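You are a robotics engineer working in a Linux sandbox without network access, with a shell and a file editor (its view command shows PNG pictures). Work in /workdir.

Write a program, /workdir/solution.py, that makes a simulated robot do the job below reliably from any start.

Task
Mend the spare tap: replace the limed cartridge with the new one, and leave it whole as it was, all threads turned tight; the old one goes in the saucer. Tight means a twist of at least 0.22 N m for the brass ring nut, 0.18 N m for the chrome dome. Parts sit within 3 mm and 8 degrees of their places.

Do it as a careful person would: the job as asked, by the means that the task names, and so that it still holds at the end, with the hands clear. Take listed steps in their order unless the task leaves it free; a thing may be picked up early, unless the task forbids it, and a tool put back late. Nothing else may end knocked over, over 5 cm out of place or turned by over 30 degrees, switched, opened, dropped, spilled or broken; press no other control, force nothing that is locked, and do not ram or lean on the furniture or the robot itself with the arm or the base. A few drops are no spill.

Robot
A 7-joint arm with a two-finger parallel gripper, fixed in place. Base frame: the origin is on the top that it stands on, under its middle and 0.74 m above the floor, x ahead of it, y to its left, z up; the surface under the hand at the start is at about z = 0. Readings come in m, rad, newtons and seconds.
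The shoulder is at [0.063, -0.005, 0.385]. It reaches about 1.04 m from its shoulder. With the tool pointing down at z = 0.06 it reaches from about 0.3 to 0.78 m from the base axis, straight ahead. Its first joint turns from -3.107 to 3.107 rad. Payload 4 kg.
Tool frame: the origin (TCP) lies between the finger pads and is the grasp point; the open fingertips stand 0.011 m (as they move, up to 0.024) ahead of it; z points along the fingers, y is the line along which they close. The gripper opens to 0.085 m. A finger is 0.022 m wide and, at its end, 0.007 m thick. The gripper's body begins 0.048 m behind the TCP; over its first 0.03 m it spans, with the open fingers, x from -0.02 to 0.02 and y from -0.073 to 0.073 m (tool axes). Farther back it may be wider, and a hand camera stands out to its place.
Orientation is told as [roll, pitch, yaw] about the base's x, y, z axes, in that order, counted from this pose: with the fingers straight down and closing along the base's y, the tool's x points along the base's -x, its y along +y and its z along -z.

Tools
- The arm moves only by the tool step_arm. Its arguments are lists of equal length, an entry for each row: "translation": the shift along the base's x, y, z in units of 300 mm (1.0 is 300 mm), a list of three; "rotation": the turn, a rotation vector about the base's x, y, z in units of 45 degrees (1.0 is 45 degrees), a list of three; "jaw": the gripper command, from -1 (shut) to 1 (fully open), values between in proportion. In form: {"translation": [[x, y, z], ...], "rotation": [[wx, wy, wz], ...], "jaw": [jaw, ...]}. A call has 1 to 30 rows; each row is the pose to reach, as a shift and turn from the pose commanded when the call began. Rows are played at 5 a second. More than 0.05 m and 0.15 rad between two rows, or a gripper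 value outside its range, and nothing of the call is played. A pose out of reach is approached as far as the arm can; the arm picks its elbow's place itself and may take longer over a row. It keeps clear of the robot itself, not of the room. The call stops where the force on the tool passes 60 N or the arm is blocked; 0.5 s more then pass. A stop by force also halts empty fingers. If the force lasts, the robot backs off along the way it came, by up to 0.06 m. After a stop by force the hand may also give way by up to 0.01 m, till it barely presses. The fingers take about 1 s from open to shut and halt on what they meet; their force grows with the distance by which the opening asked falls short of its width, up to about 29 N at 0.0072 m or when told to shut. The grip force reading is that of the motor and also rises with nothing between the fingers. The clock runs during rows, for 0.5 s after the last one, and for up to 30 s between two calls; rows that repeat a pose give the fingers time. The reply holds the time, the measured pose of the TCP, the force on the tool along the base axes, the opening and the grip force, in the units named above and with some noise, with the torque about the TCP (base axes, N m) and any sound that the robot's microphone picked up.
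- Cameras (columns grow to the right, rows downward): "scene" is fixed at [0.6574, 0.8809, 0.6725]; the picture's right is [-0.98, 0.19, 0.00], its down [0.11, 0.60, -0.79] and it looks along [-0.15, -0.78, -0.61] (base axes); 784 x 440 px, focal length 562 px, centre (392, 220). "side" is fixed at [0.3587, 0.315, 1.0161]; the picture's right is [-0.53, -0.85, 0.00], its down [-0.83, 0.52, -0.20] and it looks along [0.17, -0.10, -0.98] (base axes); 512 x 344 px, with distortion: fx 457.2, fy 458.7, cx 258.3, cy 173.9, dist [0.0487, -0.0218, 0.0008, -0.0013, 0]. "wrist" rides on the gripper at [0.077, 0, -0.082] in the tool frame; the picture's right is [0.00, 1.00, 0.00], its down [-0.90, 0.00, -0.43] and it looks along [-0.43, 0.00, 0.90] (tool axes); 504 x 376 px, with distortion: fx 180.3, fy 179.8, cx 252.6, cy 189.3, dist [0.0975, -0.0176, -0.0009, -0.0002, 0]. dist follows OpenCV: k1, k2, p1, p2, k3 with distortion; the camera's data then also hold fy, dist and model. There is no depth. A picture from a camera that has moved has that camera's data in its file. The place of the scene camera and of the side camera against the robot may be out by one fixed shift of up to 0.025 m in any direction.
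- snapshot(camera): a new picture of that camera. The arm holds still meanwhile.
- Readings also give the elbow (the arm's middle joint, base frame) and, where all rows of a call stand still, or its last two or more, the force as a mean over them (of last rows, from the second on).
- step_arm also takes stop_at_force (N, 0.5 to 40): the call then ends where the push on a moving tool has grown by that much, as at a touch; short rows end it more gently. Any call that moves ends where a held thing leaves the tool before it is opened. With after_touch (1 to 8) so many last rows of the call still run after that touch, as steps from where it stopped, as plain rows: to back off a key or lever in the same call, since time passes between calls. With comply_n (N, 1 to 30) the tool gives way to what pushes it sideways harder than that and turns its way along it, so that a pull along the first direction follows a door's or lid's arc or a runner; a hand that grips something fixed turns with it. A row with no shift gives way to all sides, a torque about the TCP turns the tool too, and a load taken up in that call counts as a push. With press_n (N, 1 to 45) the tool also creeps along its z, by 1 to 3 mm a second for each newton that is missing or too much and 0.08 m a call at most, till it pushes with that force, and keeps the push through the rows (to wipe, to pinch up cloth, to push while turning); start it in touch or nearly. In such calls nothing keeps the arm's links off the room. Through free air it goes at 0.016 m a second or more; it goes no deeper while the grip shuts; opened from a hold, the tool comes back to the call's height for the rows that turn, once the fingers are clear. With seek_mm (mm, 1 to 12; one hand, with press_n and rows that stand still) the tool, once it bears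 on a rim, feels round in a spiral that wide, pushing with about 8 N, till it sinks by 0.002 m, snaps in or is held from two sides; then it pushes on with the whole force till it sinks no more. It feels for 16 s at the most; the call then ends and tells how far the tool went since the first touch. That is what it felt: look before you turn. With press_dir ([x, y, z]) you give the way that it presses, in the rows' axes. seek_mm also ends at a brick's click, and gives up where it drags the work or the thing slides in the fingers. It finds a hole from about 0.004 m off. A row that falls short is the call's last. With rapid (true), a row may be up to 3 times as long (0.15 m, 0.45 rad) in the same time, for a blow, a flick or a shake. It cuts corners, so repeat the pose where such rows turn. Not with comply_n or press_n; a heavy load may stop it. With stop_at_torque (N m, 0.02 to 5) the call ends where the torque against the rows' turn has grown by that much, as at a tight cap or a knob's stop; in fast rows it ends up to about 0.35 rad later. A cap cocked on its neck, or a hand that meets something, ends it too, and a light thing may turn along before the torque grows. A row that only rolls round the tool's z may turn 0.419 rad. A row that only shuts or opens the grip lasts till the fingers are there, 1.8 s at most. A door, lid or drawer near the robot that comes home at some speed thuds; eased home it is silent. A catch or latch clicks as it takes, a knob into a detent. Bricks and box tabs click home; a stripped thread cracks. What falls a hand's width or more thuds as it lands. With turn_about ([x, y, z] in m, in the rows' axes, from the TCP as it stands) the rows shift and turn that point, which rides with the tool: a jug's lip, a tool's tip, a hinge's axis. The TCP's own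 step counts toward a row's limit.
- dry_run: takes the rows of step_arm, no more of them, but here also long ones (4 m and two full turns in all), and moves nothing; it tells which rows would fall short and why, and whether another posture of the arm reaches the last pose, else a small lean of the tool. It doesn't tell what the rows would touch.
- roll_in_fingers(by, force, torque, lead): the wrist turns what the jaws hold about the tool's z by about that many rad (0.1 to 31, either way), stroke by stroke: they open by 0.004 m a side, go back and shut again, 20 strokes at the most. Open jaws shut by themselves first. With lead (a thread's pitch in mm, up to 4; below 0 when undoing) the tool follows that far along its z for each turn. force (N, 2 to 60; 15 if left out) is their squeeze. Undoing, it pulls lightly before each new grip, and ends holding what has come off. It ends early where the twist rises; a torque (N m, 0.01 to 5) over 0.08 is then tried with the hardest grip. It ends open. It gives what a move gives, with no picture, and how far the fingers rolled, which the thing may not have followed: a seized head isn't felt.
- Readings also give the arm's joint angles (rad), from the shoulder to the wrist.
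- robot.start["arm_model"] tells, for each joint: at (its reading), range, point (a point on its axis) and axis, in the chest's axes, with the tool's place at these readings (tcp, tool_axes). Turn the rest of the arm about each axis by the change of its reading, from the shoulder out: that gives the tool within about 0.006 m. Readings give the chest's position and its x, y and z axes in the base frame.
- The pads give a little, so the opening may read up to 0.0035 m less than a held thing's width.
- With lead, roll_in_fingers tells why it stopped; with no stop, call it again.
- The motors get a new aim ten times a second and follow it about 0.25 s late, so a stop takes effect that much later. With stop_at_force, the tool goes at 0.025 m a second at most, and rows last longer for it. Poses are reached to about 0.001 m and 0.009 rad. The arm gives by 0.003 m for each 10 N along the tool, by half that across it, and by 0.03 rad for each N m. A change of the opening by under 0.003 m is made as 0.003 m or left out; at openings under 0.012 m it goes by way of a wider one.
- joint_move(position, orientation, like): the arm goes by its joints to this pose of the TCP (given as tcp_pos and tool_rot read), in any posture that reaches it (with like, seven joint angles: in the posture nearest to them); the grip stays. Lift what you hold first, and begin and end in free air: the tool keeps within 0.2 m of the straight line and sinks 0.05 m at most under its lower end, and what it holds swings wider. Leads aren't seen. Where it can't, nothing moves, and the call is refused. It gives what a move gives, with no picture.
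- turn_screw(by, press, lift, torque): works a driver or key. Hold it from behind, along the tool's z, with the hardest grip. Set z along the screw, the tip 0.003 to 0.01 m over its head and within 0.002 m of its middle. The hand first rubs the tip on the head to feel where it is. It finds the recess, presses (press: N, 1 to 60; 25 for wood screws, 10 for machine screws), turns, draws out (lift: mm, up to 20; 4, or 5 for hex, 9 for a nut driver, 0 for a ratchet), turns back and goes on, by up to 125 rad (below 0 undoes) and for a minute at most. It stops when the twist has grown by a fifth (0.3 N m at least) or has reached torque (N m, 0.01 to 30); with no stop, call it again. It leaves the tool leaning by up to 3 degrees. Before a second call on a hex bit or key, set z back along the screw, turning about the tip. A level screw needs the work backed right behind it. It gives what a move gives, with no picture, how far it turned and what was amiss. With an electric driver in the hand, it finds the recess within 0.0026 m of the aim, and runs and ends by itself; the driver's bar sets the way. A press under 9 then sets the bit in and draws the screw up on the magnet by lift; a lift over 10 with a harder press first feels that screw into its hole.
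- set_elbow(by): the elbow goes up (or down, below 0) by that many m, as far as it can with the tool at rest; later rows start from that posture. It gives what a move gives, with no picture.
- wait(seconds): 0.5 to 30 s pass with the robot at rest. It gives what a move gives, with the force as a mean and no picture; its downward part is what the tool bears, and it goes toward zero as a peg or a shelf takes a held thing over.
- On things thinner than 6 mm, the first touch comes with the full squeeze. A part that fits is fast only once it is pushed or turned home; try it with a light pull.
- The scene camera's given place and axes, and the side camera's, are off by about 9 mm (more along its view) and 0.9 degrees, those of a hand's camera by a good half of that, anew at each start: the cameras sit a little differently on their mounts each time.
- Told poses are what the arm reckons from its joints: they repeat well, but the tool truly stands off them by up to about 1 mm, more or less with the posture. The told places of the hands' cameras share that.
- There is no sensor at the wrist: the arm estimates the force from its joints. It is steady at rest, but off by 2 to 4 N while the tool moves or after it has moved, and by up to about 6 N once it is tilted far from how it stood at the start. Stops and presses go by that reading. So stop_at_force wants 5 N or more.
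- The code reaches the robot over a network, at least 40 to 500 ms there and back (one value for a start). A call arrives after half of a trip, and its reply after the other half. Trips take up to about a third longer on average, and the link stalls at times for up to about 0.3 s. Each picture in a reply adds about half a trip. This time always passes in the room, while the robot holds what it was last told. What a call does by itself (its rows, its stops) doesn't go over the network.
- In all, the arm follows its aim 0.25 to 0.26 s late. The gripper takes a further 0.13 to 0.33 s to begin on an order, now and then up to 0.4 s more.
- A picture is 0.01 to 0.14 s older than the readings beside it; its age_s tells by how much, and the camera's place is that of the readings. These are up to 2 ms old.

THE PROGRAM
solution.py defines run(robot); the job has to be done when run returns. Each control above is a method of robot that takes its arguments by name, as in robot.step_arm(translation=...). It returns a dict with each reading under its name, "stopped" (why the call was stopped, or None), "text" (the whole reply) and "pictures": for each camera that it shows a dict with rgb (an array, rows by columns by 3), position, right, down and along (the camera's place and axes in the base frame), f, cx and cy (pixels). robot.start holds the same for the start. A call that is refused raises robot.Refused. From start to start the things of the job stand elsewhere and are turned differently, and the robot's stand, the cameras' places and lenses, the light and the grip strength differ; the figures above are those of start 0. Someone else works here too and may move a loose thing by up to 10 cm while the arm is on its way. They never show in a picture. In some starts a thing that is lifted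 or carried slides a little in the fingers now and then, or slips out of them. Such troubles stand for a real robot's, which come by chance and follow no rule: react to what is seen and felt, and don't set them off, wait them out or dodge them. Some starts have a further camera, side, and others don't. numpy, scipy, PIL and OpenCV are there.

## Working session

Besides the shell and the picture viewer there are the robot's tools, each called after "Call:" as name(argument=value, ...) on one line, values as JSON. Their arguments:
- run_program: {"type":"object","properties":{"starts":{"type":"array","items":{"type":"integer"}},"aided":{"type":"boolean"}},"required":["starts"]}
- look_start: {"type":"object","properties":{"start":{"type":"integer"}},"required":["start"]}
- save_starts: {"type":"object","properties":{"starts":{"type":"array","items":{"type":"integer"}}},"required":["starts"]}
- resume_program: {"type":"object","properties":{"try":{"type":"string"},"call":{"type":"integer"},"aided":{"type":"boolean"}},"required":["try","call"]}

Start 0 reads:
time: 0.0
tcp_pos: [0.4587, -0.0459, 0.3897]
tool_rot: [0.002, -0.002, -0.003]
contact_force: [0.0, 0.0, 0.0]
torque: [0.0, 0.0, 0.0]
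finger_gap: 0.0853
gripper_force: 0.2
joint angles: [0.511, 0.293, 0.836, 1.653, -0.227, 1.295, -2.78]
elbow: [0.1739, 0.0551, 0.786]
chest position: [-0.0002, 0.0, 0.3847]
chest axes: [[1.0, -0.0002, 0.0], [0.0002, 1.0, 0.0], [0.0, 0.0, 1.0]]
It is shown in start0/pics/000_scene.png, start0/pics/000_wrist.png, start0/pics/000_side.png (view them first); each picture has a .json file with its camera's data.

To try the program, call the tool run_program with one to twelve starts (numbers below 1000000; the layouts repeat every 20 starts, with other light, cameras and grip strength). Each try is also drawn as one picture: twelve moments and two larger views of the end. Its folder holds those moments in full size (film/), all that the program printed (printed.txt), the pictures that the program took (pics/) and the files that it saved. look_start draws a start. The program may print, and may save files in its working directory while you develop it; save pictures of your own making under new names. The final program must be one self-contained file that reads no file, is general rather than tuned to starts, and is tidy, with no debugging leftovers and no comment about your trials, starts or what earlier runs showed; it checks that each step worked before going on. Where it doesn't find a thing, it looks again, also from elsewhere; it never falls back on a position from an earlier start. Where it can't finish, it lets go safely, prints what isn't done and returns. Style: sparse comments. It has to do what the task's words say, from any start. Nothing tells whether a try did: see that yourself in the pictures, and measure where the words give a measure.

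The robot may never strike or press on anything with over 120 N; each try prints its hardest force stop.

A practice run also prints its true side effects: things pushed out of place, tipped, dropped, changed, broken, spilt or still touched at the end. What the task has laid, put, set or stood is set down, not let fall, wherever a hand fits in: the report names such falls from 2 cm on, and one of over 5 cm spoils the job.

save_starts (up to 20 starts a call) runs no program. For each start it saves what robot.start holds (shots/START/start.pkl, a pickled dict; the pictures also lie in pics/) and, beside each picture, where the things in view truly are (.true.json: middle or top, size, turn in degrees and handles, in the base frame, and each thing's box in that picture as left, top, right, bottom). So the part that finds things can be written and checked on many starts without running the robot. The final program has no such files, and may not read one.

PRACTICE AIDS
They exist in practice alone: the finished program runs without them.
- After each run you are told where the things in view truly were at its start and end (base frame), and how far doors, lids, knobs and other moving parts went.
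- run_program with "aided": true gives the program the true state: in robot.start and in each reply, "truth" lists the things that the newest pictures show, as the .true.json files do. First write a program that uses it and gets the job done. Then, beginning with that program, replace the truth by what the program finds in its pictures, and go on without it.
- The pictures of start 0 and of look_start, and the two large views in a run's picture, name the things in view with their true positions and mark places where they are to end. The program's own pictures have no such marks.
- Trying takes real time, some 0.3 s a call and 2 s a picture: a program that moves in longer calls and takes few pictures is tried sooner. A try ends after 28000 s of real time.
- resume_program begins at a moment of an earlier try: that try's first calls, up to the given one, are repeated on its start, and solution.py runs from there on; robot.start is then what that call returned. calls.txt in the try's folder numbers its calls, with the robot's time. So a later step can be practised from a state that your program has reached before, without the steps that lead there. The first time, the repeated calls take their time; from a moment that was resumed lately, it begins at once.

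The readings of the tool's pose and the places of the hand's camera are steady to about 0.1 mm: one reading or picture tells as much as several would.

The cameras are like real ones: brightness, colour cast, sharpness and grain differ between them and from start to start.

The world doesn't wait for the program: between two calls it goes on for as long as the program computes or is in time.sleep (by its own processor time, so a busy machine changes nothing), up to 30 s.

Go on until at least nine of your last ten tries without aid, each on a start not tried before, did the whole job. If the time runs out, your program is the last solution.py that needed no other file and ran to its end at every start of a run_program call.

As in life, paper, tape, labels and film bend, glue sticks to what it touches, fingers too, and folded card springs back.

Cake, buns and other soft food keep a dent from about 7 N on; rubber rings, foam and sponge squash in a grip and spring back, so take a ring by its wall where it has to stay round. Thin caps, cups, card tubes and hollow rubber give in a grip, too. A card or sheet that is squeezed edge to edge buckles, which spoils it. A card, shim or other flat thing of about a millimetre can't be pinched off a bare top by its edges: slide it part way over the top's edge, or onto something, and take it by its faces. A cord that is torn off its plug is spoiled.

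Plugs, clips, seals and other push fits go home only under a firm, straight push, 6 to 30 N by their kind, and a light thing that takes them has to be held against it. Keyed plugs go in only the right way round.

```bash
cd /workdir; ls -laR . | head -50; cat start0/pics/*.json; nproc; free -g; python3 -V; pip list 2>/dev/null
```

```text
.:
total 16
drwxr-xr-x  4 agent agent 4096 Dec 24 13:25 .
drwxr-xr-x 22 root  root  4096 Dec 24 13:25 ..
drwxr-xr-x  2 agent agent 4096 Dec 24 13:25 pics
drwxr-xr-x  3 agent agent 4096 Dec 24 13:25 start0

./pics:
total 8
drwxr-xr-x 2 agent agent 4096 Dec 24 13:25 .
drwxr-xr-x 4 agent agent 4096 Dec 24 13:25 ..

./start0:
total 12
drwxr-xr-x 3 agent agent 4096 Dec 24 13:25 .
drwxr-xr-x 4 agent agent 4096 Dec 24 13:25 ..
drwxr-xr-x 2 agent agent 4096 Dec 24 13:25 pics

./start0/pics:
total 964
drwxr-xr-x 2 agent agent   4096 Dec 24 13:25 .
drwxr-xr-x 3 agent agent   4096 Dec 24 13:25 ..
-rw-r--r-- 1 agent agent    198 Jan  1  1970 000_scene.json
-rw-r--r-- 1 agent agent 465623 Jan  1  1970 000_scene.png
-rw-r--r-- 1 agent agent    277 Jan  1  1970 000_side.json
-rw-r--r-- 1 agent agent 228493 Jan  1  1970 000_side.png
-rw-r--r-- 1 agent agent    276 Jan  1  1970 000_wrist.json
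-rw-r--r-- 1 agent agent 269603 Jan  1  1970 000_wrist.png
{"position": [0.6574, 0.8809, 0.6725], "right": [-0.9824, 0.1868, 0.0], "down": [0.1146, 0.6028, -0.7896], "along": [-0.1475, -0.7758, -0.6136], "f": 562.3, "cx": 392.0, "cy": 220.0, "age_s": 0.045}{"position": [0.3587, 0.315, 1.0161], "right": [-0.5326, -0.8463, 0.0], "down": [-0.8299, 0.5223, -0.1964], "along": [0.1662, -0.1046, -0.9805], "f": 457.2, "cx": 258.3, "cy": 173.9, "fy": 458.7, "dist": [0.0487, -0.0218, 0.0008, -0.0013, 0], "model": "radial", "age_s": 0.018}{"position": [0.3805, -0.0451, 0.4716], "right": [0.0021, 1.0, 0.0023], "down": [0.9018, -0.0029, 0.4321], "along": [0.4321, 0.0012, -0.9019], "f": 180.3, "cx": 252.6, "cy": 189.3, "fy": 179.8, "dist": [0.0975, -0.0176, -0.0009, -0.0002, 0], "model": "radial", "age_s": 0.021}2
               total        used        free      shared  buff/cache   available
Mem:               3           0           3           0           0           3
Swap:              0           0           0
Python 3.13.15
```

View /workdir/start0/pics/000_scene.png

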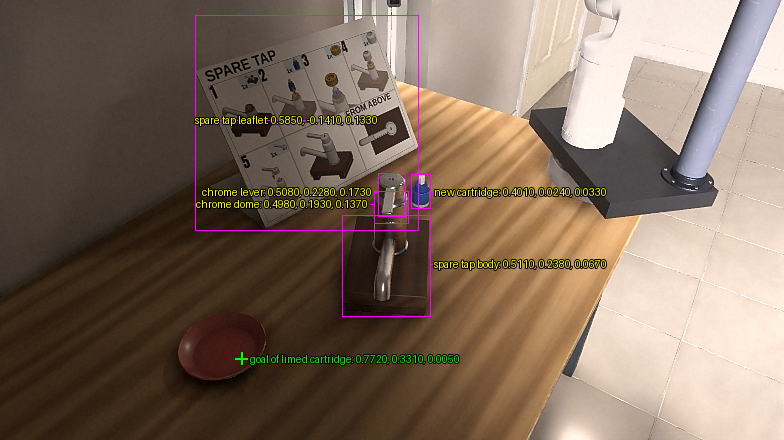

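View /workdir/start0/pics/000_wrist.png

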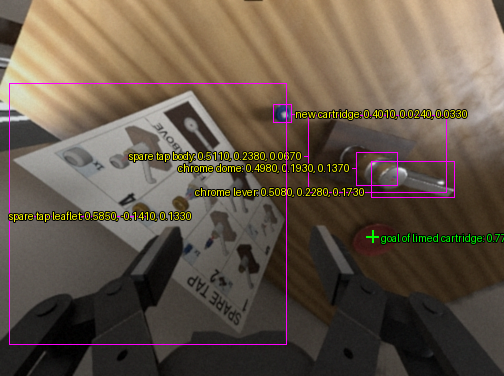

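View /workdir/start0/pics/000_side.png

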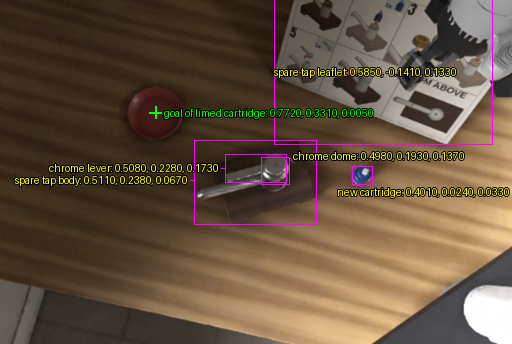

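Call:
save_starts(starts=[0,1,2,3,4,5,6,7,8,9,10,11,12,13,14,15,16,17,18,19])

```text
shots/0: start.pkl, pics/000_scene.true.json, pics/000_wrist.true.json, pics/000_side.true.json
shots/1: start.pkl, pics/000_scene.true.json, pics/000_wrist.true.json, pics/000_side.true.json
shots/2: start.pkl, pics/000_scene.true.json, pics/000_wrist.true.json, pics/000_side.true.json
shots/3: start.pkl, pics/000_scene.true.json, pics/000_wrist.true.json, pics/000_side.true.json
shots/4: start.pkl, pics/000_scene.true.json, pics/000_wrist.true.json, pics/000_side.true.json
shots/5: start.pkl, pics/000_scene.true.json, pics/000_wrist.true.json, pics/000_side.true.json
shots/6: start.pkl, pics/000_scene.true.json, pics/000_wrist.true.json, pics/000_side.true.json
shots/7: start.pkl, pics/000_scene.true.json, pics/000_wrist.true.json, pics/000_side.true.json
shots/8: start.pkl, pics/000_scene.true.json, pics/000_wrist.true.json, pics/000_side.true.json
shots/9: start.pkl, pics/000_scene.true.json, pics/000_wrist.true.json, pics/000_side.true.json
shots/10: start.pkl, pics/000_scene.true.json, pics/000_wrist.true.json, pics/000_side.true.json
shots/11: start.pkl, pics/000_scene.true.json, pics/000_wrist.true.json, pics/000_side.true.json
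shots/12: start.pkl, pics/000_scene.true.json, pics/000_wrist.true.json, pics/000_side.true.json
shots/13: start.pkl, pics/000_scene.true.json, pics/000_wrist.true.json, pics/000_side.true.json
shots/14: start.pkl, pics/000_scene.true.json, pics/000_wrist.true.json, pics/000_side.true.json
shots/15: start.pkl, pics/000_scene.true.json, pics/000_wrist.true.json, pics/000_side.true.json
shots/16: start.pkl, pics/000_scene.true.json, pics/000_wrist.true.json, pics/000_side.true.json
shots/17: start.pkl, pics/000_scene.true.json, pics/000_wrist.true.json, pics/000_side.true.json
shots/18: start.pkl, pics/000_scene.true.json, pics/000_wrist.true.json, pics/000_side.true.json
shots/19: start.pkl, pics/000_scene.true.json, pics/000_wrist.true.json, pics/000_side.true.json
```

```bash
cd /workdir; ls -R shots | head -40; python3 -c "import cv2, scipy, numpy, PIL; print(cv2.__version__, scipy.__version__, numpy.__version__, PIL.__version__)"; python3 -c "help('modules')" 2>/dev/null | tail -80; which gcc g++ cc
```

```text
shots:
0
1
10
11
12
13
14
15
16
17
18
19
2
3
4
5
6
7
8
9

shots/0:
pics
start.pkl

shots/0/pics:
000_scene.json
000_scene.png
000_scene.true.json
000_side.json
000_side.png
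000_side.true.json
000_wrist.json
000_wrist.png
000_wrist.true.json

shots/1:
pics
start.pkl
4.12.0 1.16.1 2.3.5 12.3.0
__future__          _string             fileinput           resource
__hello__           _strptime           fnmatch             rlcompleter
__phello__          _struct             fractions           robot_link
_abc                _suggestions        fsspec              runpy
_aix_support        _symtable           ftplib              sched
_android_support    _sysconfig          functools           scipy
_apple_support      _sysconfigdata__linux_x86_64-linux-gnu gc                  secrets
_ast                _testbuffer         genericpath         select
_asyncio            _testcapi           getopt              selectors
_bisect             _testclinic         getpass             shelve
_blake2             _testclinic_limited gettext             shlex
_bz2                _testexternalinspection glfw                shutil
_codecs             _testimportmultiple glob                signal
_codecs_cn          _testinternalcapi   graphlib            site
_codecs_hk          _testlimitedcapi    grp                 smtplib
_codecs_iso2022     _testmultiphase     gzip                socket
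_codecs_jp          _testsinglephase    hashlib             socketserver
_codecs_kr          _thread             heapq               sqlite3
_codecs_tw          _threading_local    hmac                sre_compile
_collections        _tokenize           html                sre_constants
_collections_abc    _tracemalloc        http                sre_parse
_colorize           _typing             idlelib             ssl
_compat_pickle      _uuid               imaplib             stat
_compression        _warnings           importlib           statistics
_contextvars        _weakref            importlib_resources string
_csv                _weakrefset         inspect             stringprep
_ctypes             _xxtestfuzz         io                  struct
_ctypes_test        _zoneinfo           ipaddress           subprocess
_curses             abc                 itertools           symtable
_curses_panel       absl                json                sys
_datetime           antigravity         keyword             sysconfig
_dbm                argparse            linecache           syslog
_decimal            array               locale              tabnanny
_elementtree        ast                 logging             tarfile
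_functools          asyncio             lzma                tempfile
_gdbm               atexit              mailbox             termios
_hashlib            base64              marshal             test
_heapq              bdb                 math                textwrap
_imp                binascii            mimetypes           this
_interpchannels     bisect              mmap                threading
_interpqueues       builtins            modulefinder        time
_interpreters       bz2                 mujoco              timeit
_io                 cProfile            multiprocessing     tkinter
_ios_support        calendar            netrc               token
_json               cmath               ntpath              tokenize
_locale             cmd                 nturl2path          tomllib
_lsprof             code                numbers             trace
_lzma               codecs              numpy               traceback
_markupbase         codeop              opcode              tracemalloc
_md5                collections         operator            tty
_multibytecodec     colorsys            optparse            turtle
_multiprocessing    compileall          os                  turtledemo
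_opcode             concurrent          pathlib             types
_opcode_metadata    configparser        pdb                 typing
_operator           contextlib          pickle              typing_extensions
_osx_support        contextvars         pickletools         unicodedata
_pickle             copy                pkgutil             unittest
_posixshmem         copyreg             platform            urllib
_posixsubprocess    csv                 plistlib            uuid
_py_abc             ctypes              poplib              venv
_pydatetime         curses              posix               warnings
_pydecimal          cv2                 posixpath           wave
_pyio               dataclasses         pprint              weakref
_pylong             datetime            profile             webbrowser
_pyrepl             dbm                 pstats              wsgiref
_queue              decimal             pty                 xml
_random             difflib             pwd                 xmlrpc
_sha1               dis                 py_compile          xxlimited
_sha2               doctest             pyclbr              xxlimited_35
_sha3               email               pydoc               xxsubtype
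_signal             encodings           pydoc_data          zipapp
_sitebuiltins       ensurepip           pyexpat             zipfile
_socket             enum                queue               zipimport
_sqlite3            errno               quopri              zipp
_sre                etils               random              zlib
_ssl                faulthandler        re                  zoneinfo

Enter any module name to get more help.  Or, type "modules spam" to search
for modules whose name or summary contain the string "spam".
which: no gcc in (/usr/local/sbin:/usr/local/bin:/usr/sbin:/usr/bin:/sbin:/bin)
which: no g++ in (/usr/local/sbin:/usr/local/bin:/usr/sbin:/usr/bin:/sbin:/bin)
which: no cc in (/usr/local/sbin:/usr/local/bin:/usr/sbin:/usr/bin:/sbin:/bin)
```

```bash
cd /workdir; cat shots/0/pics/*.true.json; echo; python3 -c "
import pickle
d=pickle.load(open('shots/0/start.pkl','rb'))
for k,v in d.items():
    if k=='pictures':
        for c,p in v.items():
            print(c,{a:(b if a!='rgb' else b.shape) for a,b in p.items()})
    else: print(k,':',v)
"
python3 -c "
from PIL import Image
for n in ['scene','wrist','side']:
    im=Image.open('shots/0/pics/000_%s.png'%n); print(im.size)
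im=Image.open('shots/0/pics/000_scene.png').crop((180,0,480,330)).resize((1200,1320),Image.LANCZOS); im.save('/tmp/a.png')
"
```

```text
{"time_s": 0.0, "things": [{"name": "spare tap body", "centre": [0.511, 0.238, 0.067], "size": [0.244, 0.13, 0.134], "yaw": -106.0, "tilt": 0, "foot_top_z": [0.0, 0.134], "box": [342, 215, 430, 316]}, {"name": "new cartridge", "centre": [0.401, 0.024, 0.033], "size": [0.038, 0.035, 0.066], "yaw": -150.0, "tilt": 0, "foot_top_z": [0.0, 0.066], "box": [411, 174, 430, 208]}, {"name": "chrome dome", "centre": [0.498, 0.193, 0.137], "size": [0.053, 0.053, 0.038], "yaw": -106.0, "tilt": 0, "foot_top_z": [0.118, 0.156], "box": [374, 191, 408, 223]}, {"name": "chrome lever", "centre": [0.508, 0.228, 0.173], "size": [0.115, 0.042, 0.032], "yaw": -106.0, "tilt": 0, "foot_top_z": [0.157, 0.189], "box": [378, 173, 405, 216]}, {"name": "scrap", "top": [0.772, 0.331, 0.005], "size": [0.073, 0.073], "yaw": -108.0}, {"name": "spare tap leaflet", "centre": [0.585, -0.141, 0.133], "size": [0.42, 0.193, 0.265], "yaw": -146.0, "tilt": 0, "foot_top_z": [0.0, 0.265], "box": [195, 15, 418, 230]}]}{"time_s": 0.0, "things": [{"name": "spare tap body", "centre": [0.511, 0.238, 0.067], "size": [0.244, 0.13, 0.134], "yaw": -106.0, "tilt": 0, "foot_top_z": [0.0, 0.134], "box": [194, 140, 316, 224]}, {"name": "new cartridge", "centre": [0.401, 0.024, 0.033], "size": [0.038, 0.035, 0.066], "yaw": -150.0, "tilt": 0, "foot_top_z": [0.0, 0.066], "box": [352, 166, 372, 184]}, {"name": "chrome dome", "centre": [0.498, 0.193, 0.137], "size": [0.053, 0.053, 0.038], "yaw": -106.0, "tilt": 0, "foot_top_z": [0.118, 0.156], "box": [261, 157, 289, 184]}, {"name": "chrome lever", "centre": [0.508, 0.228, 0.173], "size": [0.115, 0.042, 0.032], "yaw": -106.0, "tilt": 0, "foot_top_z":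 [0.157, 0.189], "box": [225, 154, 286, 182]}, {"name": "scrap", "top": [0.772, 0.331, 0.005], "size": [0.073, 0.073], "yaw": -108.0}, {"name": "spare tap leaflet", "centre": [0.585, -0.141, 0.133], "size": [0.42, 0.193, 0.265], "yaw": -146.0, "tilt": 0, "foot_top_z": [0.0, 0.265], "box": [274, -2, 492, 144]}]}{"time_s": 0.0, "things": [{"name": "spare tap body", "centre": [0.511, 0.238, 0.067], "size": [0.244, 0.13, 0.134], "yaw": -106.0, "tilt": 0, "foot_top_z": [0.0, 0.134], "box": [308, 115, 446, 192]}, {"name": "new cartridge", "centre": [0.401, 0.024, 0.033], "size": [0.038, 0.035, 0.066], "yaw": -150.0, "tilt": 0, "foot_top_z": [0.0, 0.066], "box": [273, 104, 291, 122]}, {"name": "chrome dome", "centre": [0.498, 0.193, 0.137], "size": [0.053, 0.053, 0.038], "yaw": -106.0, "tilt": 0, "foot_top_z": [0.118, 0.156], "box": [356, 152, 397, 185]}, {"name": "chrome lever", "centre": [0.508, 0.228, 0.173], "size": [0.115, 0.042, 0.032], "yaw": -106.0, "tilt": 0, "foot_top_z": [0.157, 0.189], "box": [371, 161, 454, 197]}, {"name": "scrap", "top": [0.772, 0.331, 0.005], "size": [0.073, 0.073], "yaw": -108.0}, {"name": "spare tap leaflet", "centre": [0.585, -0.141, 0.133], "size": [0.42, 0.193, 0.265], "yaw": -146.0, "tilt": 0, "foot_top_z": [0.0, 0.265], "box": [9, 83, 286, 344]}]}
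stopped : None
text : time: 0.0
tcp_pos: [0.4587, -0.0459, 0.3897]
tool_rot: [0.002, -0.002, -0.003]
contact_force: [0.0, 0.0, 0.0]
torque: [0.0, 0.0, 0.0]
finger_gap: 0.0853
gripper_force: 0.2
joint angles: [0.511, 0.293, 0.836, 1.653, -0.227, 1.295, -2.78]
elbow: [0.1739, 0.0551, 0.786]
chest position: [-0.0002, 0.0, 0.3847]
chest axes: [[1.0, -0.0002, 0.0], [0.0002, 1.0, 0.0], [0.0, 0.0, 1.0]]
time : 0.0
tcp_pos : [0.4587, -0.0459, 0.3897]
tool_rot : [0.002, -0.002, -0.003]
contact_force : [0.0, 0.0, 0.0]
torque : [0.0, 0.0, 0.0]
finger_gap : 0.0853
gripper_force : 0.2
joint angles : [0.511, 0.293, 0.836, 1.653, -0.227, 1.295, -2.78]
elbow : [0.1739, 0.0551, 0.786]
chest position : [-0.0002, 0.0, 0.3847]
chest axes : [[1.0, -0.0002, 0.0], [0.0002, 1.0, 0.0], [0.0, 0.0, 1.0]]
scene {'position': array([0.6574, 0.8809, 0.6725]), 'right': array([-0.9824,  0.1868,  0.    ]), 'down': array([ 0.1146,  0.6028, -0.7896]), 'along': array([-0.1475, -0.7758, -0.6136]), 'f': 562.3, 'cx': 392.0, 'cy': 220.0, 'age_s': 0.045, 'rgb': (440, 784, 3)}
wrist {'position': array([ 0.3805, -0.0451,  0.4716]), 'right': array([0.0021, 1.    , 0.0023]), 'down': array([ 0.9018, -0.0029,  0.4321]), 'along': array([ 0.4321,  0.0012, -0.9019]), 'f': 180.3, 'cx': 252.6, 'cy': 189.3, 'fy': 179.8, 'dist': array([ 0.0975, -0.0176, -0.0009, -0.0002,  0.    ]), 'model': 'radial', 'age_s': 0.021, 'rgb': (376, 504, 3)}
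side {'position': array([0.3587, 0.315 , 1.0161]), 'right': array([-0.5326, -0.8463,  0.    ]), 'down': array([-0.8299,  0.5223, -0.1964]), 'along': array([ 0.1662, -0.1046, -0.9805]), 'f': 457.2, 'cx': 258.3, 'cy': 173.9, 'fy': 458.7, 'dist': array([ 0.0487, -0.0218,  0.0008, -0.0013,  0.    ]), 'model': 'radial', 'age_s': 0.018, 'rgb': (344, 512, 3)}
arm_model : {'at': [0.51191, 0.29356, 0.83566, 1.65335, -0.22707, 1.29451, -2.78013], 'range': [[-3.05433, 3.05433], [-2.19911, 2.19911], [-3.05433, 3.05433], [0.03491, 2.53073], [-3.05433, 3.05433], [-2.04204, 2.04204], [-3.05433, 3.05433]], 'point': [[0.06, 0.0, -0.1283], [0.0626, -0.0047, 0.0], [0.1188, 0.0196, 0.2014], [0.1737, 0.0553, 0.4014], [0.363, -0.0102, 0.3433], [0.4583, -0.0463, 0.3145], [0.4586, -0.0459, 0.147]], 'axis': [[0.0, 0.0, 1.0], [-0.4898, 0.8718, 0.0], [-0.2522, -0.1417, -0.9572], [0.2905, 0.9325, -0.2146], [-0.8991, 0.3428, 0.2723], [0.3567, 0.9342, 0.002], [-0.0012, -0.0017, 1.0]], 'slides': [False, False, False, False, False, False, False], 'tcp': [0.4587, -0.0456, 0.005], 'tool_axes': [[-1.0, 0.0034, -0.0012], [0.0034, 1.0, 0.0017], [0.0012, 0.0017, -1.0]]}
(784, 440)
(504, 376)
(512, 344)
```

View /tmp/a.png

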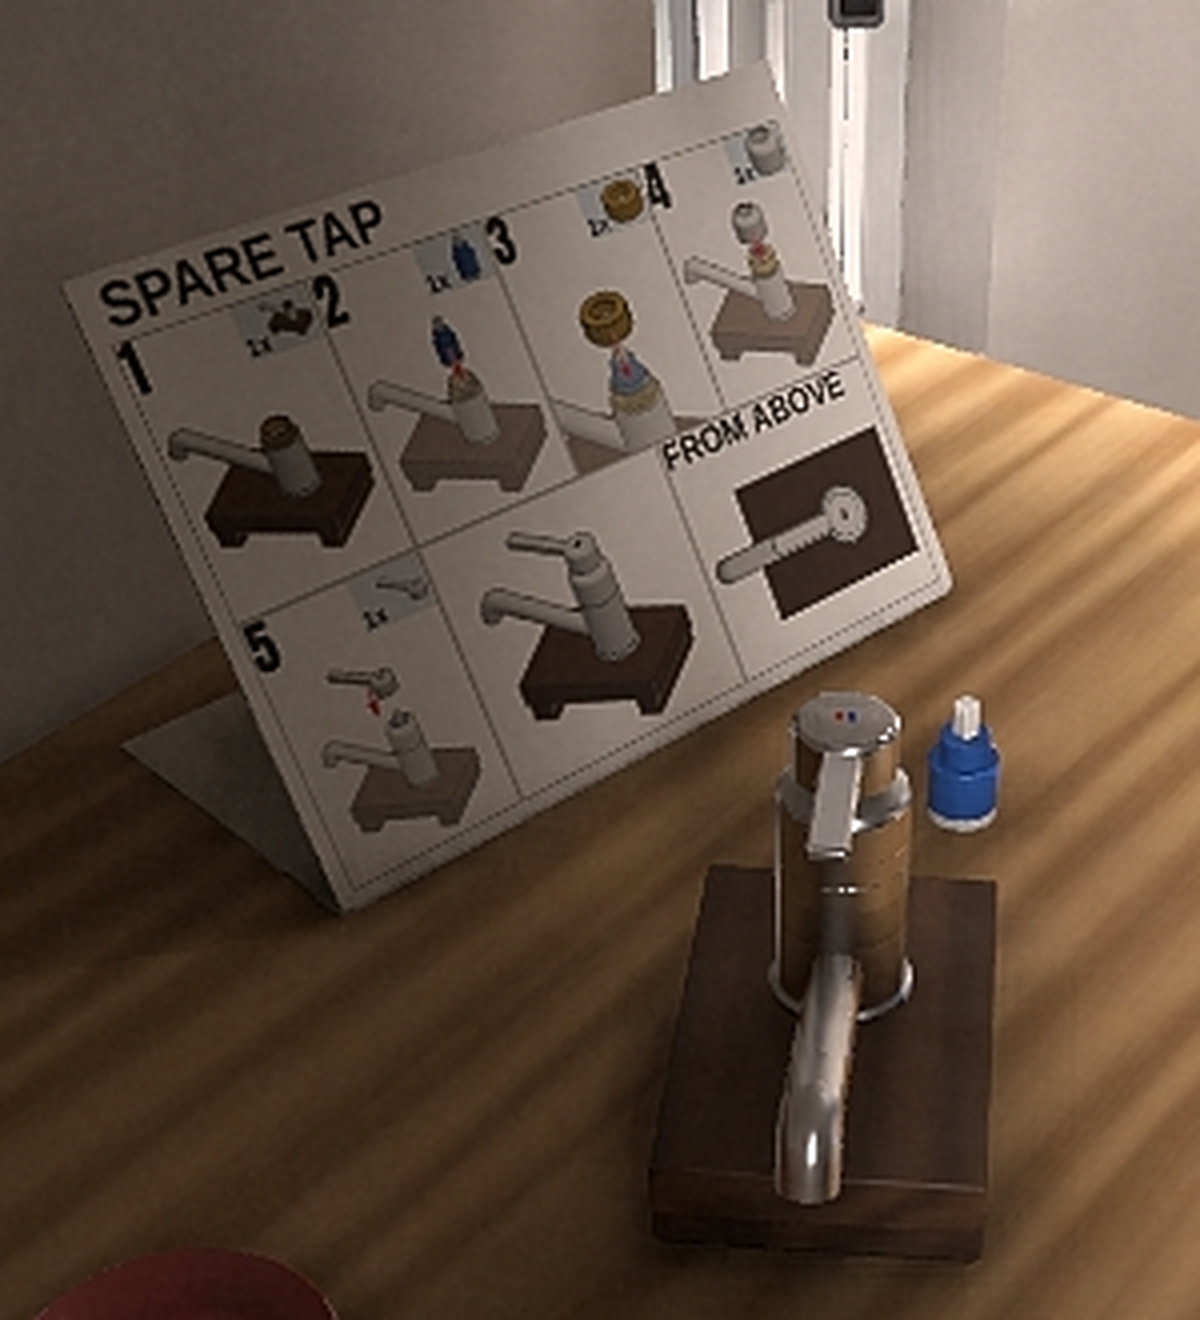

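```bash
cd /workdir; python3 -c "
from PIL import Image, ImageDraw
import json,glob,os
for n,w,h,c in [('scene',784,440,2),('wrist',504,376,4),('side',512,344,4)]:
    per=10 if n=='scene' else 20
    for k in range(20//per):
        M=Image.new('RGB',(w*c,h*((per+c-1)//c)))
        for j in range(per):
            i=k*per+j
            f='shots/%d/pics/000_%s.png'%(i,n)
            if not os.path.exists(f): continue
            im=Image.open(f).resize((w,h)); ImageDraw.Draw(im).text((5,5),str(i),fill='yellow')
            M.paste(im,((j%c)*w,(j//c)*h))
        M.save('/tmp/m_%s%d.png'%(n,k))
for i in range(20):
    T={}
    for f in glob.glob('shots/%d/pics/*.true.json'%i):
        for t in json.load(open(f))['things']: T[t['name']]=t
    print(i)
    for k,t in sorted(T.items()): print('   ',k,t.get('centre',t.get('top')),t['size'],t['yaw'],t.get('tilt'),t.get('foot_top_z'))
"
```

```text
0
    chrome dome [0.498, 0.193, 0.137] [0.053, 0.053, 0.038] -106.0 0 [0.118, 0.156]
    chrome lever [0.508, 0.228, 0.173] [0.115, 0.042, 0.032] -106.0 0 [0.157, 0.189]
    new cartridge [0.401, 0.024, 0.033] [0.038, 0.035, 0.066] -150.0 0 [0.0, 0.066]
    scrap [0.772, 0.331, 0.005] [0.073, 0.073] -108.0 None None
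    spare tap body [0.511, 0.238, 0.067] [0.244, 0.13, 0.134] -106.0 0 [0.0, 0.134]
    spare tap leaflet [0.585, -0.141, 0.133] [0.42, 0.193, 0.265] -146.0 0 [0.0, 0.265]
1
    chrome dome [0.428, -0.094, 0.137] [0.053, 0.053, 0.038] 149.0 0 [0.118, 0.156]
    chrome lever [0.459, -0.113, 0.173] [0.115, 0.042, 0.032] 149.0 0 [0.157, 0.189]
    new cartridge [0.21, -0.195, 0.033] [0.038, 0.035, 0.066] 170.0 0 [0.0, 0.066]
    saucer [0.738, -0.199, 0.011] [0.124, 0.121, 0.022] 170.0 0 [0.0, 0.022]
    scrap [0.738, -0.199, 0.005] [0.073, 0.073] 170.0 None None
    spare tap body [0.468, -0.118, 0.067] [0.244, 0.13, 0.134] 149.0 0 [0.0, 0.134]
    spare tap leaflet [0.262, -0.4, 0.133] [0.42, 0.193, 0.265] -175.0 0 [0.0, 0.265]
2
    chrome dome [0.576, 0.066, 0.137] [0.053, 0.053, 0.038] -137.0 0 [0.118, 0.156]
    chrome lever [0.602, 0.091, 0.173] [0.115, 0.042, 0.032] -137.0 0 [0.157, 0.189]
    new cartridge [0.432, 0.038, 0.033] [0.038, 0.035, 0.066] -129.0 0 [0.0, 0.066]
    scrap [0.809, 0.334, 0.005] [0.073, 0.073] -114.0 None None
    spare tap body [0.61, 0.098, 0.067] [0.244, 0.13, 0.134] -137.0 0 [0.0, 0.134]
3
    chrome dome [0.543, 0.063, 0.137] [0.053, 0.053, 0.038] -104.0 0 [0.118, 0.156]
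    chrome lever [0.551, 0.098, 0.173] [0.115, 0.042, 0.032] -104.0 0 [0.157, 0.189]
    new cartridge [0.358, -0.034, 0.033] [0.038, 0.035, 0.066] -140.0 0 [0.0, 0.066]
    scrap [0.737, 0.27, 0.005] [0.073, 0.073] -133.0 None None
    spare tap body [0.554, 0.108, 0.067] [0.244, 0.13, 0.134] -104.0 0 [0.0, 0.134]
    spare tap leaflet [0.561, -0.225, 0.133] [0.42, 0.193, 0.265] -136.0 0 [0.0, 0.265]
4
    chrome dome [0.517, 0.267, 0.137] [0.053, 0.053, 0.038] -101.0 0 [0.118, 0.156]
    chrome lever [0.524, 0.303, 0.173] [0.115, 0.042, 0.032] -101.0 0 [0.157, 0.189]
    new cartridge [0.356, 0.178, 0.033] [0.038, 0.035, 0.066] -155.0 0 [0.0, 0.066]
    scrap [0.719, 0.452, 0.005] [0.073, 0.073] -137.0 None None
    spare tap body [0.526, 0.313, 0.067] [0.244, 0.13, 0.134] -101.0 0 [0.0, 0.134]
    spare tap leaflet [0.635, 0.051, 0.133] [0.42, 0.193, 0.265] -132.0 0 [0.0, 0.265]
5
    chrome dome [0.032, 0.454, 0.137] [0.053, 0.053, 0.038] -113.0 0 [0.118, 0.156]
    chrome lever [0.046, 0.488, 0.173] [0.115, 0.042, 0.032] -113.0 0 [0.157, 0.189]
    new cartridge [0.131, 0.251, 0.033] [0.038, 0.035, 0.066] -73.0 0 [0.0, 0.066]
    scrap [0.139, 0.793, 0.005] [0.073, 0.073] -55.0 None None
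    spare tap body [0.05, 0.497, 0.067] [0.244, 0.13, 0.134] -113.0 0 [0.0, 0.134]
    spare tap leaflet [0.334, 0.27, 0.133] [0.42, 0.193, 0.265] -93.0 0 [0.0, 0.265]
6
    chrome dome [0.513, 0.153, 0.137] [0.053, 0.053, 0.038] -124.0 0 [0.118, 0.156]
    chrome lever [0.533, 0.183, 0.173] [0.115, 0.042, 0.032] -124.0 0 [0.157, 0.189]
    new cartridge [0.365, 0.114, 0.033] [0.038, 0.035, 0.066] -148.0 0 [0.0, 0.066]
    scrap [0.693, 0.41, 0.005] [0.073, 0.073] -141.0 None None
    spare tap body [0.539, 0.192, 0.067] [0.244, 0.13, 0.134] -124.0 0 [0.0, 0.134]
7
    chrome dome [0.47, 0.239, 0.137] [0.053, 0.053, 0.038] -122.0 0 [0.118, 0.156]
    chrome lever [0.489, 0.27, 0.173] [0.115, 0.042, 0.032] -122.0 0 [0.157, 0.189]
    new cartridge [0.389, 0.064, 0.033] [0.038, 0.035, 0.066] -137.0 0 [0.0, 0.066]
    scrap [0.774, 0.367, 0.005] [0.073, 0.073] -159.0 None None
    spare tap body [0.494, 0.279, 0.067] [0.244, 0.13, 0.134] -122.0 0 [0.0, 0.134]
8
    chrome dome [0.49, 0.291, 0.137] [0.053, 0.053, 0.038] -171.0 0 [0.118, 0.156]
    chrome lever [0.526, 0.296, 0.173] [0.115, 0.042, 0.032] -171.0 0 [0.157, 0.189]
    new cartridge [0.432, 0.084, 0.033] [0.038, 0.035, 0.066] -134.0 0 [0.0, 0.066]
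    scrap [0.818, 0.402, 0.005] [0.073, 0.073] -160.0 None None
    spare tap body [0.536, 0.298, 0.067] [0.244, 0.13, 0.134] -171.0 0 [0.0, 0.134]
9
    chrome dome [0.481, 0.324, 0.137] [0.053, 0.053, 0.038] -157.0 0 [0.118, 0.156]
    chrome lever [0.515, 0.338, 0.173] [0.115, 0.042, 0.032] -157.0 0 [0.157, 0.189]
    new cartridge [0.393, 0.127, 0.033] [0.038, 0.035, 0.066] -119.0 0 [0.0, 0.066]
    scrap [0.748, 0.484, 0.005] [0.073, 0.073] -130.0 None None
    spare tap body [0.524, 0.342, 0.067] [0.244, 0.13, 0.134] -157.0 0 [0.0, 0.134]
    spare tap leaflet [0.583, -0.008, 0.133] [0.42, 0.193, 0.265] -130.0 0 [0.0, 0.265]
10
    chrome dome [0.553, 0.164, 0.137] [0.053, 0.053, 0.038] -139.0 0 [0.118, 0.156]
    chrome lever [0.58, 0.187, 0.173] [0.115, 0.042, 0.032] -139.0 0 [0.157, 0.189]
    new cartridge [0.432, 0.098, 0.033] [0.038, 0.035, 0.066] -145.0 0 [0.0, 0.066]
    scrap [0.815, 0.447, 0.005] [0.073, 0.073] -146.0 None None
    spare tap body [0.588, 0.194, 0.067] [0.244, 0.13, 0.134] -139.0 0 [0.0, 0.134]
11
    chrome dome [0.493, 0.194, 0.137] [0.053, 0.053, 0.038] -123.0 0 [0.118, 0.156]
    chrome lever [0.513, 0.225, 0.173] [0.115, 0.042, 0.032] -123.0 0 [0.157, 0.189]
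    new cartridge [0.357, 0.097, 0.033] [0.038, 0.035, 0.066] -123.0 0 [0.0, 0.066]
    scrap [0.721, 0.37, 0.005] [0.073, 0.073] -153.0 None None
    spare tap body [0.519, 0.234, 0.067] [0.244, 0.13, 0.134] -123.0 0 [0.0, 0.134]
    spare tap leaflet [0.597, -0.045, 0.133] [0.42, 0.193, 0.265] -129.0 0 [0.0, 0.265]
12
    chrome dome [0.579, 0.287, 0.137] [0.053, 0.053, 0.038] 158.0 0 [0.118, 0.156]
    chrome lever [0.612, 0.273, 0.173] [0.115, 0.042, 0.032] 158.0 0 [0.157, 0.189]
    new cartridge [0.455, 0.068, 0.033] [0.038, 0.035, 0.066] -134.0 0 [0.0, 0.066]
    scrap [0.776, 0.401, 0.005] [0.073, 0.073] -140.0 None None
    spare tap body [0.622, 0.269, 0.067] [0.244, 0.13, 0.134] 158.0 0 [0.0, 0.134]
    spare tap leaflet [0.752, -0.035, 0.133] [0.42, 0.193, 0.265] -133.0 0 [0.0, 0.265]
13
    chrome dome [0.556, 0.189, 0.137] [0.053, 0.053, 0.038] -126.0 0 [0.118, 0.156]
    chrome lever [0.577, 0.219, 0.173] [0.115, 0.042, 0.032] -126.0 0 [0.157, 0.189]
    new cartridge [0.41, 0.093, 0.033] [0.038, 0.035, 0.066] -128.0 0 [0.0, 0.066]
    saucer [0.776, 0.39, 0.011] [0.124, 0.121, 0.022] -129.0 0 [0.0, 0.022]
    scrap [0.776, 0.39, 0.005] [0.073, 0.073] -129.0 None None
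    spare tap body [0.583, 0.227, 0.067] [0.244, 0.13, 0.134] -126.0 0 [0.0, 0.134]
    spare tap leaflet [0.736, 0.06, 0.133] [0.42, 0.193, 0.265] -132.0 0 [0.0, 0.265]
14
    chrome dome [0.525, 0.294, 0.137] [0.053, 0.053, 0.038] -151.0 0 [0.118, 0.156]
    chrome lever [0.557, 0.312, 0.173] [0.115, 0.042, 0.032] -151.0 0 [0.157, 0.189]
    new cartridge [0.406, 0.143, 0.033] [0.038, 0.035, 0.066] -154.0 0 [0.0, 0.066]
    scrap [0.737, 0.523, 0.005] [0.073, 0.073] -160.0 None None
    spare tap body [0.566, 0.317, 0.067] [0.244, 0.13, 0.134] -151.0 0 [0.0, 0.134]
15
    chrome dome [0.44, 0.088, 0.137] [0.053, 0.053, 0.038] -124.0 0 [0.118, 0.156]
    chrome lever [0.461, 0.119, 0.173] [0.115, 0.042, 0.032] -124.0 0 [0.157, 0.189]
    new cartridge [0.354, -0.041, 0.033] [0.038, 0.035, 0.066] -131.0 0 [0.0, 0.066]
    scrap [0.64, 0.268, 0.005] [0.073, 0.073] -146.0 None None
    spare tap body [0.467, 0.127, 0.067] [0.244, 0.13, 0.134] -124.0 0 [0.0, 0.134]
    spare tap leaflet [0.521, -0.198, 0.133] [0.42, 0.193, 0.265] -137.0 0 [0.0, 0.265]
16
    chrome dome [0.552, 0.082, 0.137] [0.053, 0.053, 0.038] -91.0 0 [0.118, 0.156]
    chrome lever [0.552, 0.119, 0.173] [0.115, 0.042, 0.032] -91.0 0 [0.157, 0.189]
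    new cartridge [0.409, -0.007, 0.033] [0.038, 0.035, 0.066] -119.0 0 [0.0, 0.066]
    scrap [0.743, 0.342, 0.005] [0.073, 0.073] -134.0 None None
    spare tap body [0.552, 0.129, 0.067] [0.244, 0.13, 0.134] -91.0 0 [0.0, 0.134]
    spare tap leaflet [0.672, -0.111, 0.133] [0.42, 0.193, 0.265] -134.0 0 [0.0, 0.265]
17
    chrome dome [0.476, 0.271, 0.137] [0.053, 0.053, 0.038] -113.0 0 [0.118, 0.156]
    chrome lever [0.49, 0.305, 0.173] [0.115, 0.042, 0.032] -113.0 0 [0.157, 0.189]
    new cartridge [0.376, 0.177, 0.033] [0.038, 0.035, 0.066] -142.0 0 [0.0, 0.066]
    scrap [0.686, 0.472, 0.005] [0.073, 0.073] -131.0 None None
    spare tap body [0.494, 0.314, 0.067] [0.244, 0.13, 0.134] -113.0 0 [0.0, 0.134]
    spare tap leaflet [0.687, 0.093, 0.133] [0.42, 0.193, 0.265] -136.0 0 [0.0, 0.265]
18
    chrome dome [0.441, 0.134, 0.137] [0.053, 0.053, 0.038] -143.0 0 [0.118, 0.156]
    chrome lever [0.471, 0.155, 0.173] [0.115, 0.042, 0.032] -143.0 0 [0.157, 0.189]
    new cartridge [0.376, -0.02, 0.033] [0.038, 0.035, 0.066] -127.0 0 [0.0, 0.066]
    scrap [0.722, 0.337, 0.005] [0.073, 0.073] -161.0 None None
    spare tap body [0.479, 0.161, 0.067] [0.244, 0.13, 0.134] -143.0 0 [0.0, 0.134]
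19
    chrome dome [0.431, 0.274, 0.137] [0.053, 0.053, 0.038] 21.0 0 [0.118, 0.156]
    chrome lever [0.397, 0.261, 0.173] [0.115, 0.042, 0.032] 21.0 0 [0.157, 0.189]
    new cartridge [0.645, 0.297, 0.033] [0.038, 0.035, 0.066] 7.0 0 [0.0, 0.066]
    scrap [0.105, 0.341, 0.005] [0.073, 0.073] 27.0 None None
    spare tap body [0.388, 0.257, 0.067] [0.244, 0.13, 0.134] 21.0 0 [0.0, 0.134]
```

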